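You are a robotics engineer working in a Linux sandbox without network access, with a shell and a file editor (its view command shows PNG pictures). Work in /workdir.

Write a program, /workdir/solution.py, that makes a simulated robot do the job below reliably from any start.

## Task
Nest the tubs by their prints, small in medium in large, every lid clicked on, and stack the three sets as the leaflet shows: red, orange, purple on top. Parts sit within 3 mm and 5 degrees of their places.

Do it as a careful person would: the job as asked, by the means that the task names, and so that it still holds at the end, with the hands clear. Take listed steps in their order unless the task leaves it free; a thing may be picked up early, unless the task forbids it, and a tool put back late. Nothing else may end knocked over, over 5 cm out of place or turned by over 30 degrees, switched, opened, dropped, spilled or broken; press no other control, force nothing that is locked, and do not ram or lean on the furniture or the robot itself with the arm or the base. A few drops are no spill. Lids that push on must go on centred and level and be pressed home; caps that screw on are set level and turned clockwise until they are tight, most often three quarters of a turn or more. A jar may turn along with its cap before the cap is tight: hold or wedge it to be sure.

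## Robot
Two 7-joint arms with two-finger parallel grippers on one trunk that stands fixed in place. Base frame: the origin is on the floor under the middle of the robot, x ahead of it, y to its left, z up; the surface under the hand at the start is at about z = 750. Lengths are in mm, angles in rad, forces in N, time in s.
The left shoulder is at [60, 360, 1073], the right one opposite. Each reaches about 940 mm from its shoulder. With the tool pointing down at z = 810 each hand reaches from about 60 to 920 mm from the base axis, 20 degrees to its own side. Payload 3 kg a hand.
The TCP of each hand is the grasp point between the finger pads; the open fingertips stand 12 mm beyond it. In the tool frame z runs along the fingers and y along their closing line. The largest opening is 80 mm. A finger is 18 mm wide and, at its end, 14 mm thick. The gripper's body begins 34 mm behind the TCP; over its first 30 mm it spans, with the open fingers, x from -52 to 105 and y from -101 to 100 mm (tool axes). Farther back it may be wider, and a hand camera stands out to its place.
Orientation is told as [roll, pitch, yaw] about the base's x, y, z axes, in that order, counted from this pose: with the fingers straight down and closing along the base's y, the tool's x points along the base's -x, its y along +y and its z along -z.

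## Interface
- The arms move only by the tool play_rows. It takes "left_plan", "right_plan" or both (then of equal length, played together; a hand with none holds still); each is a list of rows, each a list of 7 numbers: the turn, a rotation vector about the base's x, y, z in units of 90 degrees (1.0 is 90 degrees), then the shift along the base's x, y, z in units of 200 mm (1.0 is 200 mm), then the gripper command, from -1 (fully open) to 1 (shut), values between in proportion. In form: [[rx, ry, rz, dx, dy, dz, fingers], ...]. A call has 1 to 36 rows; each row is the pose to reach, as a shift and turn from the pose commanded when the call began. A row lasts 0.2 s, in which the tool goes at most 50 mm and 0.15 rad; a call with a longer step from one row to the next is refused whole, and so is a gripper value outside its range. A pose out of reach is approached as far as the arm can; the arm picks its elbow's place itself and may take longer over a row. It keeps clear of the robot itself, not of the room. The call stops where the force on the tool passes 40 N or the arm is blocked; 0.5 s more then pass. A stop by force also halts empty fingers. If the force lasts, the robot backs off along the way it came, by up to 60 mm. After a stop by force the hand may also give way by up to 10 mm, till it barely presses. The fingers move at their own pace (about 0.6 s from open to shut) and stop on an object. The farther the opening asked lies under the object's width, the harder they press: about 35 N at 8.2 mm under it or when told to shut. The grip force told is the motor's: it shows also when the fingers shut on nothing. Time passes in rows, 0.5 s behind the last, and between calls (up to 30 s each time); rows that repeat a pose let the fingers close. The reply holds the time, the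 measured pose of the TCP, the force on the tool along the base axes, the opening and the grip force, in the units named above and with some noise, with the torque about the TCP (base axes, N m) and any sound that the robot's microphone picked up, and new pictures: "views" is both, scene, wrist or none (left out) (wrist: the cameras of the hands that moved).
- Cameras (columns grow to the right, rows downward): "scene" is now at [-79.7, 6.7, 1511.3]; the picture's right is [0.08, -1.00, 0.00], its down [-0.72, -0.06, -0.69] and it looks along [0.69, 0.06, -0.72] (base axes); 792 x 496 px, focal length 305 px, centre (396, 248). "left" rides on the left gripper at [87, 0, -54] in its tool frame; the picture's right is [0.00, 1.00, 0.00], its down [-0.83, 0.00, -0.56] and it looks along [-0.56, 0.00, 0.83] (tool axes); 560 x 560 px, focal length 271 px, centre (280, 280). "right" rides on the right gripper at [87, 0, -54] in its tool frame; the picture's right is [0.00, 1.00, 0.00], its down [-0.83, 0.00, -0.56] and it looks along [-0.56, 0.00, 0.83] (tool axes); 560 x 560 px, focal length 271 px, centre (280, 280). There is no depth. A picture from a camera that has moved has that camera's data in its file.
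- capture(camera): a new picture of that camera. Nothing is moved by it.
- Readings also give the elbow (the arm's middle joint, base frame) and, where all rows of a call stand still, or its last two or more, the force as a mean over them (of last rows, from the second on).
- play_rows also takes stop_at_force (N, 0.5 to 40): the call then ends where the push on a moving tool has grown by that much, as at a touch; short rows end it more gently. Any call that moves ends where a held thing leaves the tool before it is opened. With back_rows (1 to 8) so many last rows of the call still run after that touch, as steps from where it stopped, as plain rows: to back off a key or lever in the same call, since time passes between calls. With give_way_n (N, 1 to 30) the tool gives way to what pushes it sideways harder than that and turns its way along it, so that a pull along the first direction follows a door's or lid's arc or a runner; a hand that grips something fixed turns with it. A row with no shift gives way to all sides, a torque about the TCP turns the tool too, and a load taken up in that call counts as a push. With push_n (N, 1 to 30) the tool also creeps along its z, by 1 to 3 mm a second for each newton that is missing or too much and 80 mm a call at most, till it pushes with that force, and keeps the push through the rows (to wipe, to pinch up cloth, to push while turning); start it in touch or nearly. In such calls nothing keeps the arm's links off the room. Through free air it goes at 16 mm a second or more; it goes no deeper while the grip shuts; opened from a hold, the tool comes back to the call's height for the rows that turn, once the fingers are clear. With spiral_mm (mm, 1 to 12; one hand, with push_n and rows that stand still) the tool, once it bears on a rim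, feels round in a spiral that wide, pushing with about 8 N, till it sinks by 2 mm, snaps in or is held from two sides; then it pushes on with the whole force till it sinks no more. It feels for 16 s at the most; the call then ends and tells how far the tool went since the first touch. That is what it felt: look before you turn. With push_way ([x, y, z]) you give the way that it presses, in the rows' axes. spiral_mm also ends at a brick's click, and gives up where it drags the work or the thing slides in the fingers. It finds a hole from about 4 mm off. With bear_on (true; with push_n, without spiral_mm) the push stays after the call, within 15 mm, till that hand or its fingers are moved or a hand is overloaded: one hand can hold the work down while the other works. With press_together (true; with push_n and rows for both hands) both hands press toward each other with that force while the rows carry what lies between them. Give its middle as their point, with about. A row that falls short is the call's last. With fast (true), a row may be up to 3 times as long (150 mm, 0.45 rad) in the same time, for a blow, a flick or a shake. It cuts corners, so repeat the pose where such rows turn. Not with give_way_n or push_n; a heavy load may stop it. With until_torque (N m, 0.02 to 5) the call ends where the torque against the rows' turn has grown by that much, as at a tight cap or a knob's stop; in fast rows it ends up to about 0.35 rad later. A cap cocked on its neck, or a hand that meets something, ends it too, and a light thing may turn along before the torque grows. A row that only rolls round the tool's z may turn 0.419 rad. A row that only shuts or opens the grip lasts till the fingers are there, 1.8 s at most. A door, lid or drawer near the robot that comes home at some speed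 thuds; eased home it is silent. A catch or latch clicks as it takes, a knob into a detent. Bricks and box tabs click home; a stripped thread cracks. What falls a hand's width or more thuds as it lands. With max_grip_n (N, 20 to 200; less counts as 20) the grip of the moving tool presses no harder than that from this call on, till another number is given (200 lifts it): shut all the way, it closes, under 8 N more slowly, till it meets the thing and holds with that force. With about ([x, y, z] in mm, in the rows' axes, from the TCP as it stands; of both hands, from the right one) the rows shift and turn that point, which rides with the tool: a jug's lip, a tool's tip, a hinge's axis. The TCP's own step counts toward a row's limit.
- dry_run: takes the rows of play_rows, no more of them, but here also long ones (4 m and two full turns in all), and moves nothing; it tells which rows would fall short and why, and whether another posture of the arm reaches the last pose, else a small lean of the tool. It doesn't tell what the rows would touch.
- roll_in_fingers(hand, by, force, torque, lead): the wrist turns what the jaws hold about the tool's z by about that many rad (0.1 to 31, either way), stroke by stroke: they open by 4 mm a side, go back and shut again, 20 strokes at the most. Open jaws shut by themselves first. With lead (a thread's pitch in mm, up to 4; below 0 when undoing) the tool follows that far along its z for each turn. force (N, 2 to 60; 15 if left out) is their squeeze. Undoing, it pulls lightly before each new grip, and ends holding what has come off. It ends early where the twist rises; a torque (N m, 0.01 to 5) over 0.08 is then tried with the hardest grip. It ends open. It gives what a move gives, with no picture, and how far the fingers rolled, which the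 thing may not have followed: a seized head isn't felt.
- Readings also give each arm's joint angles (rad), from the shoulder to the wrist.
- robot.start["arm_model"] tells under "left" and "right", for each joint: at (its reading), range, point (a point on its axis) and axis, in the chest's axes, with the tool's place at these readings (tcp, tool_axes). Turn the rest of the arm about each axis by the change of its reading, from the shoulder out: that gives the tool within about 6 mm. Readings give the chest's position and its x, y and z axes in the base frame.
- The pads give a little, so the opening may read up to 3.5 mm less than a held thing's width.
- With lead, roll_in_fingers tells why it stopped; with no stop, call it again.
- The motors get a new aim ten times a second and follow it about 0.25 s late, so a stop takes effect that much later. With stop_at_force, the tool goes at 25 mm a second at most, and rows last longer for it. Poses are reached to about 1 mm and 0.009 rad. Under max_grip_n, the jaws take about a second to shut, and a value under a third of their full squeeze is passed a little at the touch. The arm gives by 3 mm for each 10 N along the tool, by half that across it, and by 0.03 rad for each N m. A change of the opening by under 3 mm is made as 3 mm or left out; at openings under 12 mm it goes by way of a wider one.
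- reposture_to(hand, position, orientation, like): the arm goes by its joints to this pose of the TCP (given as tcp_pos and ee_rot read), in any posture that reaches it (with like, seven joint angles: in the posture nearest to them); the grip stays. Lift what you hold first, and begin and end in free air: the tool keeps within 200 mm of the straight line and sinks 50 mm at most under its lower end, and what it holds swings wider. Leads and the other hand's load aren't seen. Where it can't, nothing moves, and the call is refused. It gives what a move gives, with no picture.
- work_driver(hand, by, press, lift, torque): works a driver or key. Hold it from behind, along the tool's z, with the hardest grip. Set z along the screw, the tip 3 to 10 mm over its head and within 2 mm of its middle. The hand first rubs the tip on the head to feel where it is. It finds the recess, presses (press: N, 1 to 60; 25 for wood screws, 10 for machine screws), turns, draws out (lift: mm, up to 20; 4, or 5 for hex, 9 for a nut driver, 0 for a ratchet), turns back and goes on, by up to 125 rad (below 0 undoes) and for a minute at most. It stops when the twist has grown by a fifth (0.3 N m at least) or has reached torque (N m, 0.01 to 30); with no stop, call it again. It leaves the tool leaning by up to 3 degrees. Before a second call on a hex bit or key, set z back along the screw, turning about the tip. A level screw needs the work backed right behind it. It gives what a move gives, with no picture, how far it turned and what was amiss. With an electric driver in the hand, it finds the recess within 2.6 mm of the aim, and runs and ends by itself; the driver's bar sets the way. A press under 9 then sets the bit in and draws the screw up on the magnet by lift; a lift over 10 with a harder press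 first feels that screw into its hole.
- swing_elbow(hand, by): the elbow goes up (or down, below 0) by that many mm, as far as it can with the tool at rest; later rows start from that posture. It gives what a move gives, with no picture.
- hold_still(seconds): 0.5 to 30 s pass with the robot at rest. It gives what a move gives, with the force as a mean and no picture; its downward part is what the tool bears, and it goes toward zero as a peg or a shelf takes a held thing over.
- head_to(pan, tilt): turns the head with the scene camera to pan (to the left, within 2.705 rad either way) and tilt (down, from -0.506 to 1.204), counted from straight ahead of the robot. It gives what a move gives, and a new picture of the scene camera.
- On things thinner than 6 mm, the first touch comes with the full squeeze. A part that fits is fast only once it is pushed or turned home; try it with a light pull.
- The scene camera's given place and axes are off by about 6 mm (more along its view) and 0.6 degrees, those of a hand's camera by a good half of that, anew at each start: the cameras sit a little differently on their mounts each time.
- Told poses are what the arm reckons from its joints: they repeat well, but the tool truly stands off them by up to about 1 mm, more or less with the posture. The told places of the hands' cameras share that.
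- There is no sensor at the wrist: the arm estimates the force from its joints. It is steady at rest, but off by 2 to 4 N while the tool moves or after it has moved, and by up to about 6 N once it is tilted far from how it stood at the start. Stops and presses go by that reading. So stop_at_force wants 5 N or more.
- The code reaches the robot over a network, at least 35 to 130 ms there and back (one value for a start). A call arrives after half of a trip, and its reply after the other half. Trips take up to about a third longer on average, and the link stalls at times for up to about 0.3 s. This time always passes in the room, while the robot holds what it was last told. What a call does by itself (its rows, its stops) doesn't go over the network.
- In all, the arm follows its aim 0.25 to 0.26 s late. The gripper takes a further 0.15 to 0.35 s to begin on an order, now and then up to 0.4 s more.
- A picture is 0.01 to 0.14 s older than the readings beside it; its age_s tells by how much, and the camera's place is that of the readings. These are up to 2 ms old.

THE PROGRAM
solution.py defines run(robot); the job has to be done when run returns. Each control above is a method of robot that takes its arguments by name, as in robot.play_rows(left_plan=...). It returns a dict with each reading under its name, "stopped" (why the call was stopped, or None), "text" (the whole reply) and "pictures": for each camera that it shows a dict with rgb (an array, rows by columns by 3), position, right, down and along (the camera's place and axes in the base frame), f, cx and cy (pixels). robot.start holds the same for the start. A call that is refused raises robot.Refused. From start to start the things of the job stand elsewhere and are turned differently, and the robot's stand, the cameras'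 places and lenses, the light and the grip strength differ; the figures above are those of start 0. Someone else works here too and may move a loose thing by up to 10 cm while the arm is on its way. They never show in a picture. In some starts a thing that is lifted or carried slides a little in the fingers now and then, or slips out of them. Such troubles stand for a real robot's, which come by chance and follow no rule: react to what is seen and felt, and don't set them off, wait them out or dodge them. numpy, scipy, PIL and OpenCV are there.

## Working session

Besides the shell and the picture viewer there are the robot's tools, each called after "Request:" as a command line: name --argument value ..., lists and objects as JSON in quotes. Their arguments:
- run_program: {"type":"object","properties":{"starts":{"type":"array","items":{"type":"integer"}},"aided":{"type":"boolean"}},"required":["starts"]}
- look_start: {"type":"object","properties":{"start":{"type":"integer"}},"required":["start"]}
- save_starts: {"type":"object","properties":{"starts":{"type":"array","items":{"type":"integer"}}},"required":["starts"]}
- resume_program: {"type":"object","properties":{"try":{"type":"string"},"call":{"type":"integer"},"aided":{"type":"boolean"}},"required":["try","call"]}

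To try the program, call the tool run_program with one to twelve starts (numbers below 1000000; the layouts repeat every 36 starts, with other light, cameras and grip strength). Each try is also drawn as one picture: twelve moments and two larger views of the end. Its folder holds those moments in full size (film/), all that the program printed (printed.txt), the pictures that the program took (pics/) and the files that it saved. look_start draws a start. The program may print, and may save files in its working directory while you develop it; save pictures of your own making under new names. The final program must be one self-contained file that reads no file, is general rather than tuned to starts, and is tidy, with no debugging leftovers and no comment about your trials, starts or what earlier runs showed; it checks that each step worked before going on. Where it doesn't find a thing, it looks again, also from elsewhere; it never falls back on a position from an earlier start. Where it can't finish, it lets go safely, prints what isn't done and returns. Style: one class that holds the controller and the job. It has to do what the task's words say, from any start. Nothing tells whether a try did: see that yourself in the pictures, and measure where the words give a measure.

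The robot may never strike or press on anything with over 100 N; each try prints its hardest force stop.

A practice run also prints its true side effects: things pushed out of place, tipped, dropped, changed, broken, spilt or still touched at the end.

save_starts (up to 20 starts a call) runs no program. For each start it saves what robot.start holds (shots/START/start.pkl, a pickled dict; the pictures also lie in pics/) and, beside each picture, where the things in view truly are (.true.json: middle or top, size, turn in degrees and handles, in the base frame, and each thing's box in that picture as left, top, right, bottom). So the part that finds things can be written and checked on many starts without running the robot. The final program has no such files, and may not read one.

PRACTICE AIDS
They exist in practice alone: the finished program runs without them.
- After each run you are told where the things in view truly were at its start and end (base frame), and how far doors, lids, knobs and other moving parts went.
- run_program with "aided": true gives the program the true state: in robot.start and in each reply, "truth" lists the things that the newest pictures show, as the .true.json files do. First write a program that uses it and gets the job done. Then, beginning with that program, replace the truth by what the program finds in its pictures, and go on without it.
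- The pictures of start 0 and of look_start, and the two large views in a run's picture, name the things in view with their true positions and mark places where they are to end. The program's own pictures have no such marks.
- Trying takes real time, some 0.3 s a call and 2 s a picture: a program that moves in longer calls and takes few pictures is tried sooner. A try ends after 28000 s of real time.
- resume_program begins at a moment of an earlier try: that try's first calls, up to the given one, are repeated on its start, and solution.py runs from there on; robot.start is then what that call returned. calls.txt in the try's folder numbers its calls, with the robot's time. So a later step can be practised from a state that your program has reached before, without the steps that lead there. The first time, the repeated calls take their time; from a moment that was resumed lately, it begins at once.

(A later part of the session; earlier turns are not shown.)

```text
The medium red tub is in place, 0.7 mm from its seat.
The small red tub is in place, 0.7 mm from its seat.
The small red lid is in place, 0.8 mm from its seat.
The medium red lid is in place, 0.6 mm from its seat.
The large red lid is in place, 0.0 mm from its seat.
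The large orange tub is in place, 0.6 mm from its seat.
The medium orange tub is in place, 1.4 mm from its seat.
The small orange tub is in place, 1.3 mm from its seat.
The small orange lid is in place, 0.5 mm from its seat.
The medium orange lid is in place, 0.8 mm from its seat.
The large orange lid is in place, 0.0 mm from its seat.
The large purple tub is in place, 0.6 mm from its seat.
The medium purple tub is in place, 0.8 mm from its seat.
The small purple tub is in place, 0.7 mm from its seat.
The small purple lid is in place, 0.5 mm from its seat.
The medium purple lid is in place, 0.7 mm from its seat.
The large purple lid is in place, 0.0 mm from its seat.
All three sets are nested, closed and stacked.

start 24043: the program ran to its end; ended at 951 s after 776 calls; force stops 0; side effects: none; picture: runs/046_start24043/film.png
truly, at the start (base frame, mm): large printed tub middle [787.0, -33.0, 784.0], turned -30.0 degrees; medium printed tub middle [670.0, 138.0, 778.0], turned -90.0 degrees; small printed tub middle [538.0, 240.0, 772.0], turned -172.0 degrees; large orange print tub middle [716.0, 561.0, 789.0], turned -90.0 degrees; medium orange print tub middle [631.0, 419.0, 783.0], turned -90.0 degrees; small orange print tub middle [485.0, 579.0, 777.0], turned -90.0 degrees; large grape print tub middle [686.0, -357.0, 789.0], turned -94.0 degrees; medium grape print tub middle [612.0, -209.0, 783.0], turned -94.0 degrees; small grape print tub middle [454.0, -358.0, 777.0], turned -94.0 degrees; large lid middle [673.0, 263.0, 755.0], turned -91.0 degrees; medium lid middle [606.0, -66.0, 755.0], turned -90.0 degrees; small lid middle [551.0, 108.0, 755.0], turned -100.0 degrees; large orange lid middle [506.0, 433.0, 760.0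], turned -90.0 degrees; medium orange lid middle [592.0, 569.0, 760.0], turned -90.0 degrees; small orange lid middle [734.0, 417.0, 760.0], turned -90.0 degrees; large purple lid middle [486.0, -214.0, 760.0], turned -94.0 degrees
truly, at the end (base frame, mm): large printed tub middle [370.0, -11.0, 784.0], turned 7.0 degrees; medium printed tub middle [370.0, -10.0, 781.0], turned -51.0 degrees; large orange print tub middle [370.0, -11.0, 850.0], turned -103.0 degrees; medium orange print tub middle [370.0, -11.0, 847.0], turned -71.0 degrees; large grape print tub middle [370.0, -11.0, 917.0], turned -17.0 degrees; medium grape print tub middle [370.0, -11.0, 914.0], turned -94.0 degrees; small grape print tub middle [371.0, -11.0, 911.0], turned -5.0 degrees; large lid middle [370.0, -11.0, 816.0], turned -122.0 degrees; large orange lid middle [370.0, -11.0, 882.0], turned -72.0 degrees; large purple lid middle [370.0, -11.0, 948.0], turned -94.0 degrees; medium purple lid middle [370.0, -11.0, 939.0], turned -4.0 degrees; small purple lid middle [371.0, -11.0, 930.0], turned -95.0 degrees; porridge oats box middle [532.0, -540.0, 857.0], turned -63.0 degrees; orange tub tray middle [610.0, 495.0, 756.0], turned -90.0 degrees; kitchen scale tare button middle [284.0, 667.0, 769.0], slid to -0.0 (shut 0.0, open 2.0); grape tub tray middle [585.0, -284.0, 756.0], turned -94.0 degrees
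truly, parts that move: kitchen scale tare button slides from 0 (shut) to 2 (open) mm: -0 at the start, -0 to -0 on the way, -0 at the end
The medium red tub is in place, 0.7 mm from its seat.
The small red tub is in place, 0.8 mm from its seat.
The small red lid is in place, 0.6 mm from its seat.
The medium red lid is in place, 0.6 mm from its seat.
The large red lid is in place, 0.0 mm from its seat.
The large orange tub is in place, 0.2 mm from its seat.
The medium orange tub is in place, 0.6 mm from its seat.
The small orange tub is in place, 0.8 mm from its seat.
The small orange lid is in place, 0.8 mm from its seat.
The medium orange lid is in place, 0.6 mm from its seat.
The large orange lid is in place, 0.0 mm from its seat.
The large purple tub is in place, 0.4 mm from its seat.
The medium purple tub is in place, 0.8 mm from its seat.
The small purple tub is in place, 1.0 mm from its seat.
The small purple lid is in place, 0.8 mm from its seat.
The medium purple lid is in place, 0.8 mm from its seat.
The large purple lid is in place, 0.0 mm from its seat.
All three sets are nested, closed and stacked.

start 25052: the program ran to its end; ended at 963 s after 773 calls; force stops 0; side effects: none; picture: runs/046_start25052/film.png
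truly, at the start (base frame, mm): large printed tub middle [821.0, -100.0, 784.0], turned 88.0 degrees; medium printed tub middle [744.0, 80.0, 778.0], turned -92.0 degrees; small printed tub middle [580.0, 129.0, 772.0], turned -172.0 degrees; large orange print tub middle [766.0, 511.0, 789.0], turned -90.0 degrees; medium orange print tub middle [681.0, 369.0, 783.0], turned -90.0 degrees; small orange print tub middle [535.0, 529.0, 777.0], turned -90.0 degrees; large grape print tub middle [766.0, -401.0, 789.0], turned -90.0 degrees; medium grape print tub middle [681.0, -259.0, 783.0], turned -90.0 degrees; small grape print tub middle [535.0, -419.0, 777.0], turned -90.0 degrees; large lid middle [713.0, 224.0, 755.0], turned -88.0 degrees; medium lid middle [675.0, -122.0, 755.0], turned -92.0 degrees; small lid middle [629.0, -8.0, 755.0], turned -90.0 degrees; large orange lid middle [556.0, 383.0, 760.0], turned -90.0 degrees; medium orange lid middle [642.0, 519.0, 760.0], turned -90.0 degrees; small orange lid middle [784.0, 367.0, 760.0], turned -90.0 degrees; large purple lid middle [556.0, -273.0, 760.0], turned -90.0 degrees
truly, at the end (base frame, mm): large printed tub middle [432.0, -85.0, 784.0], turned 135.0 degrees; medium printed tub middle [431.0, -85.0, 781.0], turned -48.0 degrees; small printed tub middle [432.0, -85.0, 778.0], turned -128.0 degrees; large orange print tub middle [432.0, -85.0, 850.0], turned -43.0 degrees; medium orange print tub middle [431.0, -86.0, 847.0], turned -65.0 degrees; large grape print tub middle [432.0, -85.0, 917.0], turned -10.0 degrees; medium grape print tub middle [432.0, -85.0, 914.0], turned -92.0 degrees; small grape print tub middle [433.0, -85.0, 911.0], turned 0.0 degrees; large lid middle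 [432.0, -85.0, 816.0], turned -116.0 degrees; large orange lid middle [432.0, -85.0, 882.0], turned -65.0 degrees; large purple lid middle [432.0, -85.0, 948.0], turned -90.0 degrees; medium purple lid middle [432.0, -85.0, 939.0], turned 0.0 degrees; small purple lid middle [433.0, -85.0, 930.0], turned -90.0 degrees; porridge oats box middle [582.0, -590.0, 857.0], turned -63.0 degrees; kitchen scale tare button middle [334.0, 617.0, 769.0], slid to -0.0 (shut 0.0, open 2.0); kitchen scale middle [420.0, 672.0, 759.0], turned -90.0 degrees
truly, parts that move: kitchen scale tare button slides from 0 (shut) to 2 (open) mm: -0 at the start, -0 to -0 on the way, -0 at the end
The medium red tub is in place, 0.9 mm from its seat.
The small red tub is in place, 1.4 mm from its seat.
The small red lid is in place, 0.3 mm from its seat.
The medium red lid is in place, 0.8 mm from its seat.
The large red lid is in place, 0.0 mm from its seat.
The large orange tub is in place, 0.5 mm from its seat.
The medium orange tub is in place, 1.1 mm from its seat.
The small orange tub is in place, 0.9 mm from its seat.
The small orange lid is in place, 0.7 mm from its seat.
The medium orange lid is in place, 0.7 mm from its seat.
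The large orange lid is in place, 0.0 mm from its seat.
The large purple tub is in place, 0.4 mm from its seat.
The medium purple tub is in place, 1.1 mm from its seat.
The small purple tub is in place, 1.1 mm from its seat.
The small purple lid is in place, 0.8 mm from its seat.
The medium purple lid is in place, 0.8 mm from its seat.
The large purple lid is in place, 0.0 mm from its seat.
All three sets are nested, closed and stacked.
```

```bash
cd /workdir && cmp solution.py solution_v046_clean.py && echo same && ls runs/046_start23034 && for d in runs/046_start*; do echo "$d $(grep -c . $d/calls.txt) calls; thud: $(grep -c -i thud $d/calls.txt)"; done; head -5 runs/046_start23034/calls.txt; python3 -m pyflakes solution.py 2>/dev/null; awk 'length>120' solution.py | wc -l
```

```text
same
calls.txt
film
film.png
pics
printed.txt
solution.py
runs/046_start14403 729 calls; thud: 0
runs/046_start15026 782 calls; thud: 0
runs/046_start16035 756 calls; thud: 0
runs/046_start17044 775 calls; thud: 0
runs/046_start18017 724 calls; thud: 0
runs/046_start19026 753 calls; thud: 0
runs/046_start20035 770 calls; thud: 0
runs/046_start21044 803 calls; thud: 0
runs/046_start22025 873 calls; thud: 0
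runs/046_start23034 824 calls; thud: 0
runs/046_start24043 776 calls; thud: 0
runs/046_start25052 773 calls; thud: 0
1 2.0 s play_rows
2 2.8 s play_rows
3 3.8 s play_rows
4 4.5 s play_rows
5 4.6 s capture
0
```

View /workdir/runs/046_start23034/film.png

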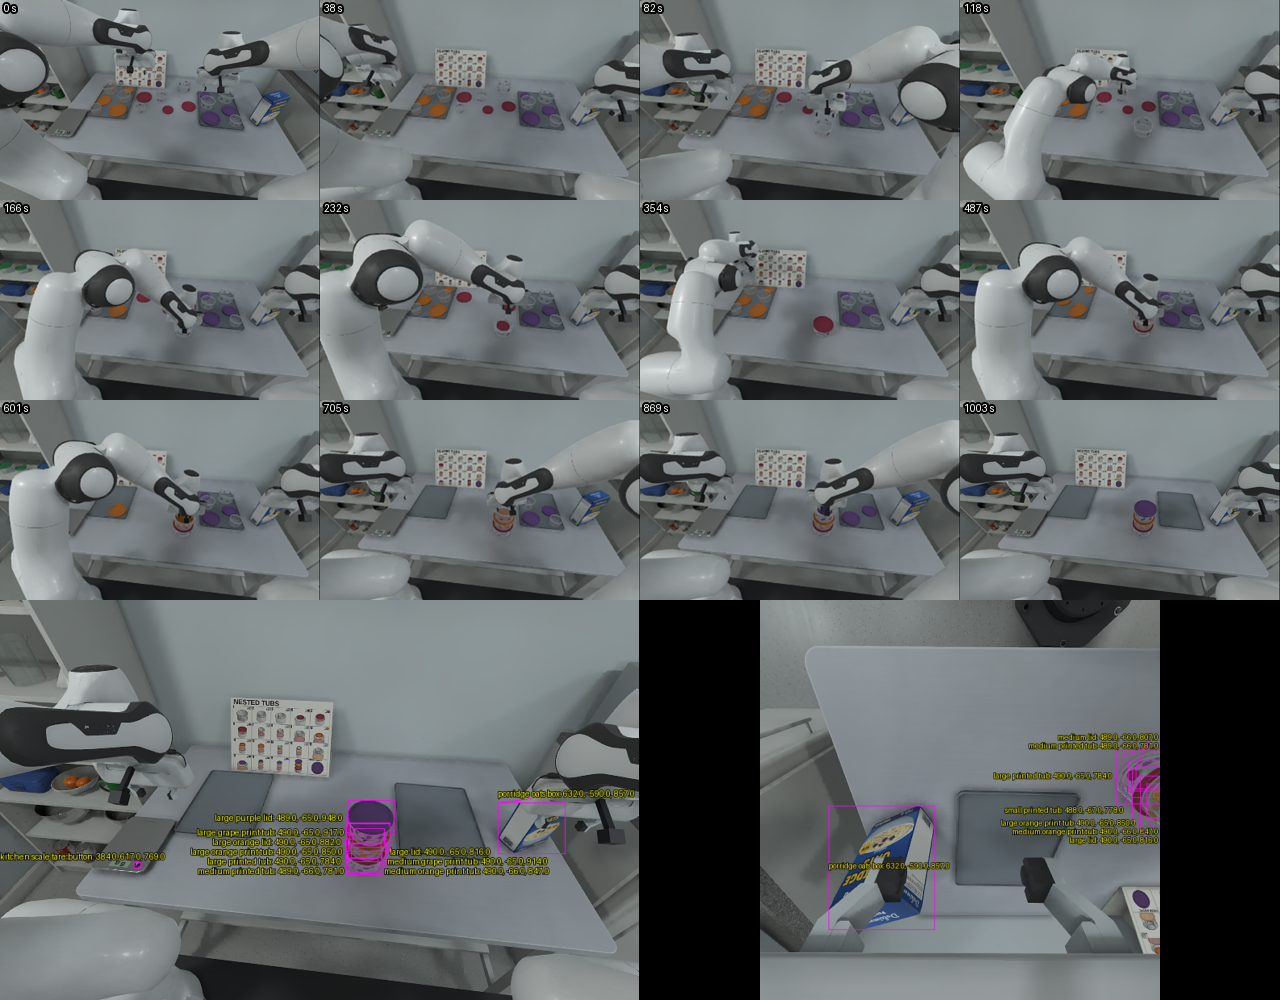

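View /workdir/runs/046_start22025/film.png

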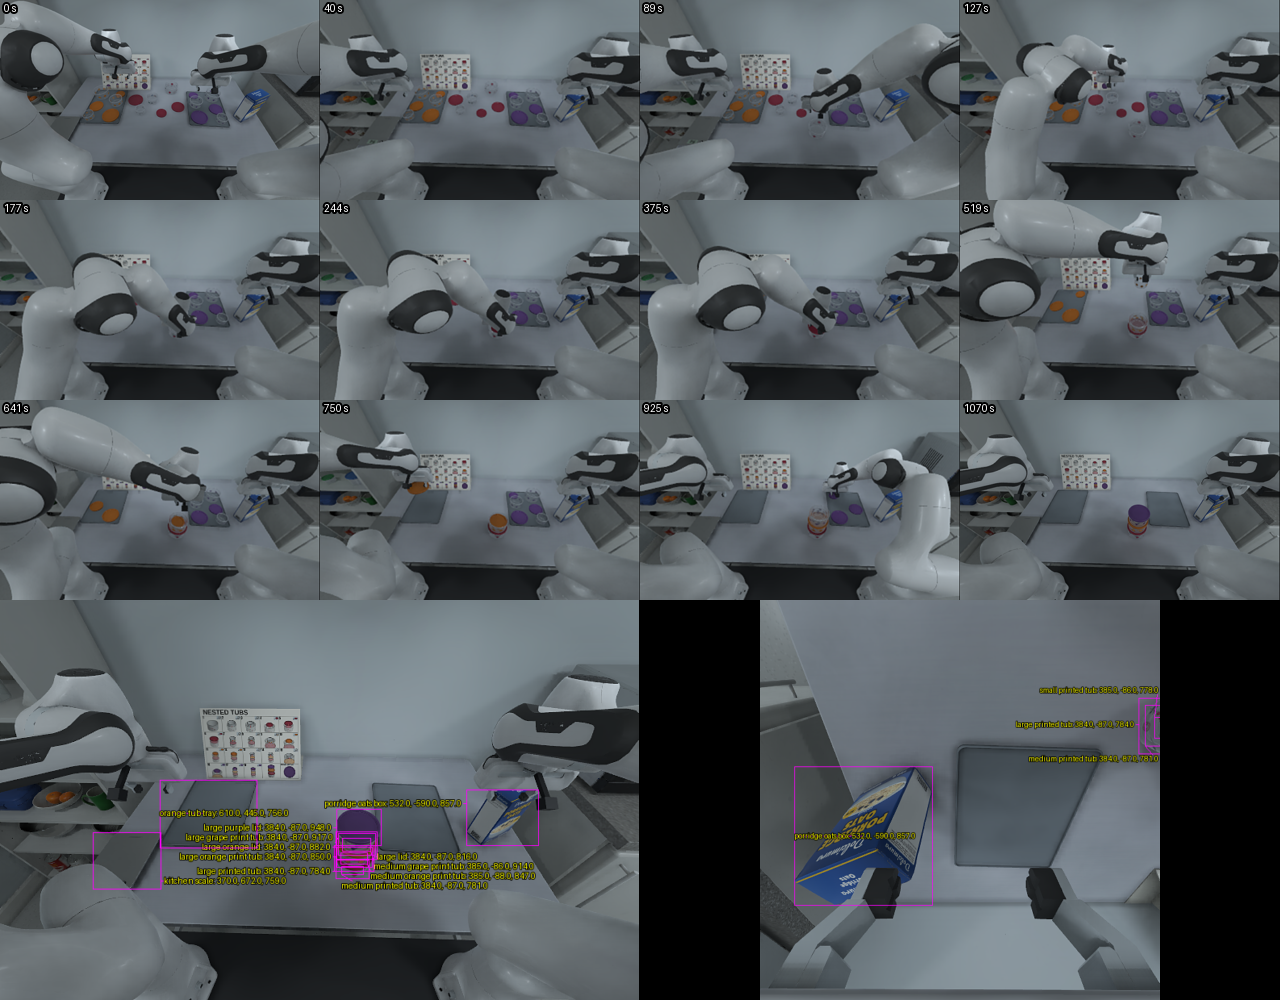

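```bash
cd /workdir && cmp solution.py runs/046_start23034/solution.py && echo "same as the one that ran" && ls runs/046_start23034/film && python3 - <<'E'
import glob
from PIL import Image, ImageDraw
ds=sorted(glob.glob('runs/046_start*'))
W,H=480,300
m=Image.new('RGB',(W*3,H*4))
for i,d in enumerate(ds):
    fs=[f for f in sorted(glob.glob(d+'/film/*')) if f.endswith(('.png','.jpg')) and Image.open(f).size[0]>Image.open(f).size[1]]
    im=Image.open(fs[min(11,len(fs)-1)]).convert('RGB'); w,h=im.size
    im=im.crop((int(w*.2),int(h*.22),int(w*.85),int(h*.87))).resize((W,H),Image.LANCZOS)
    ImageDraw.Draw(im).text((4,4),d[-10:]+' '+fs[min(11,len(fs)-1)].split('/')[-1],fill=(255,255,0))
    m.paste(im,(i%3*W,i//3*H))
m.save('ends_046.png')
E
```

```text
same as the one that ran
00_0s.png
01_38s.png
02_82s.png
03_118s.png
04_166s.png
05_232s.png
06_354s.png
07_487s.png
08_601s.png
09_705s.png
10_869s.png
11_1003s.png
```

View /workdir/ends_046.png

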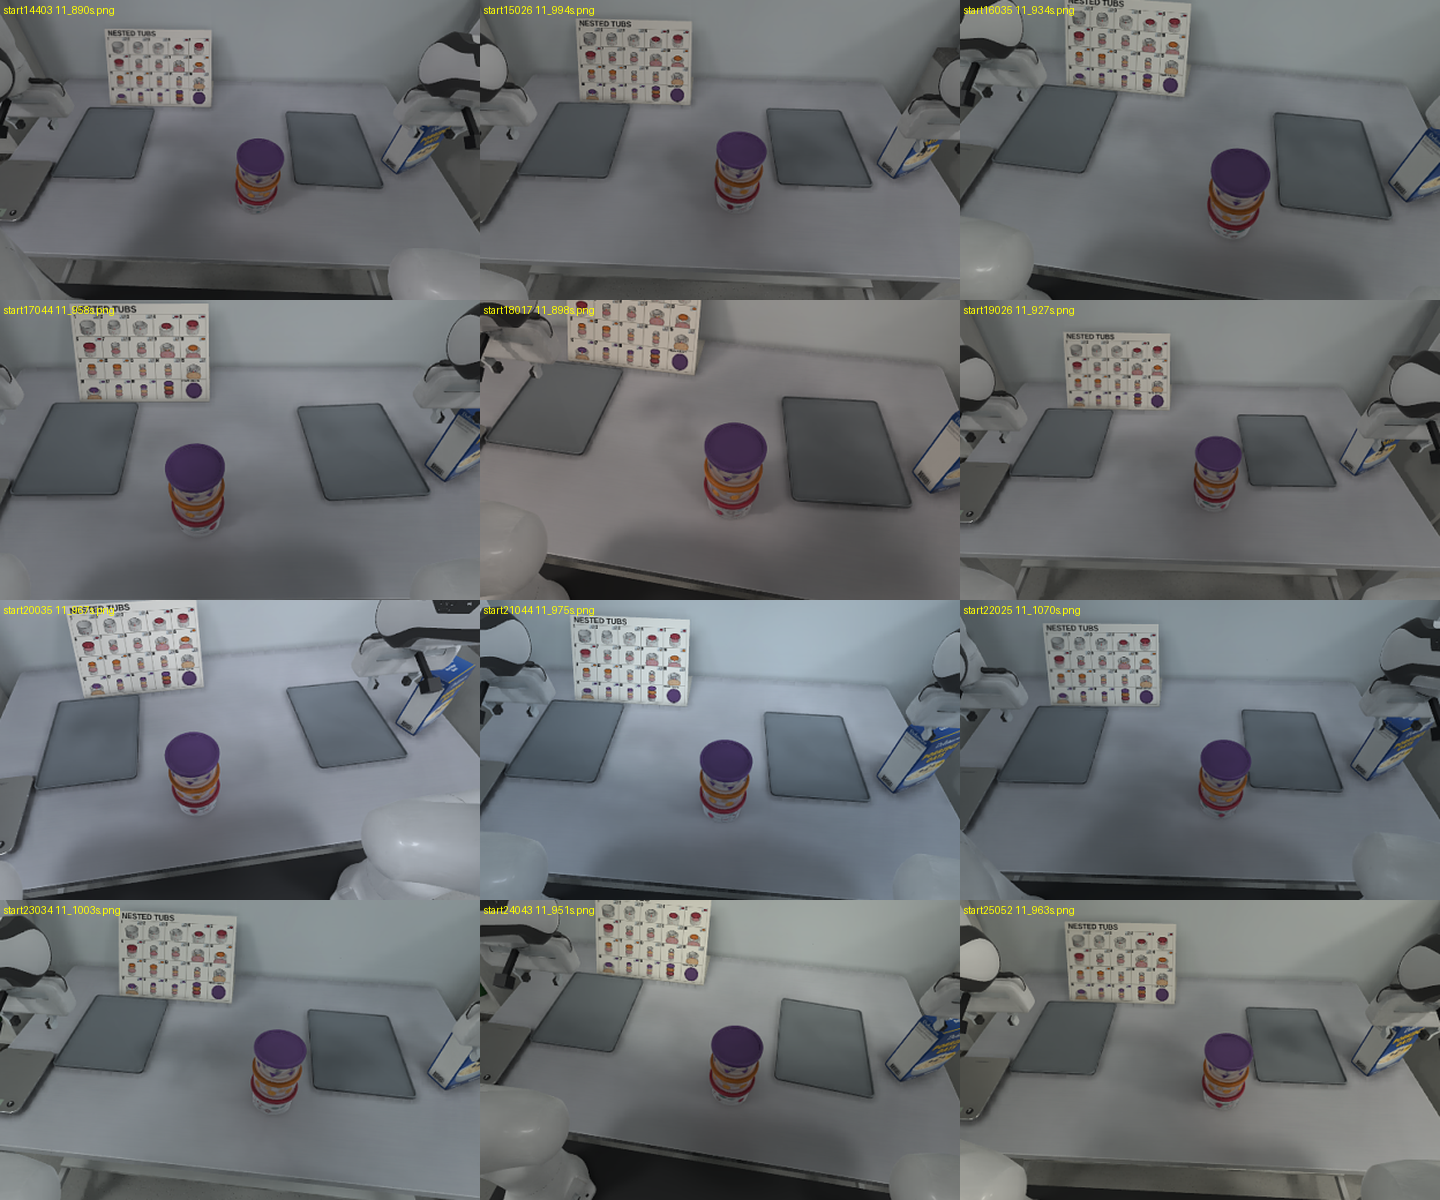

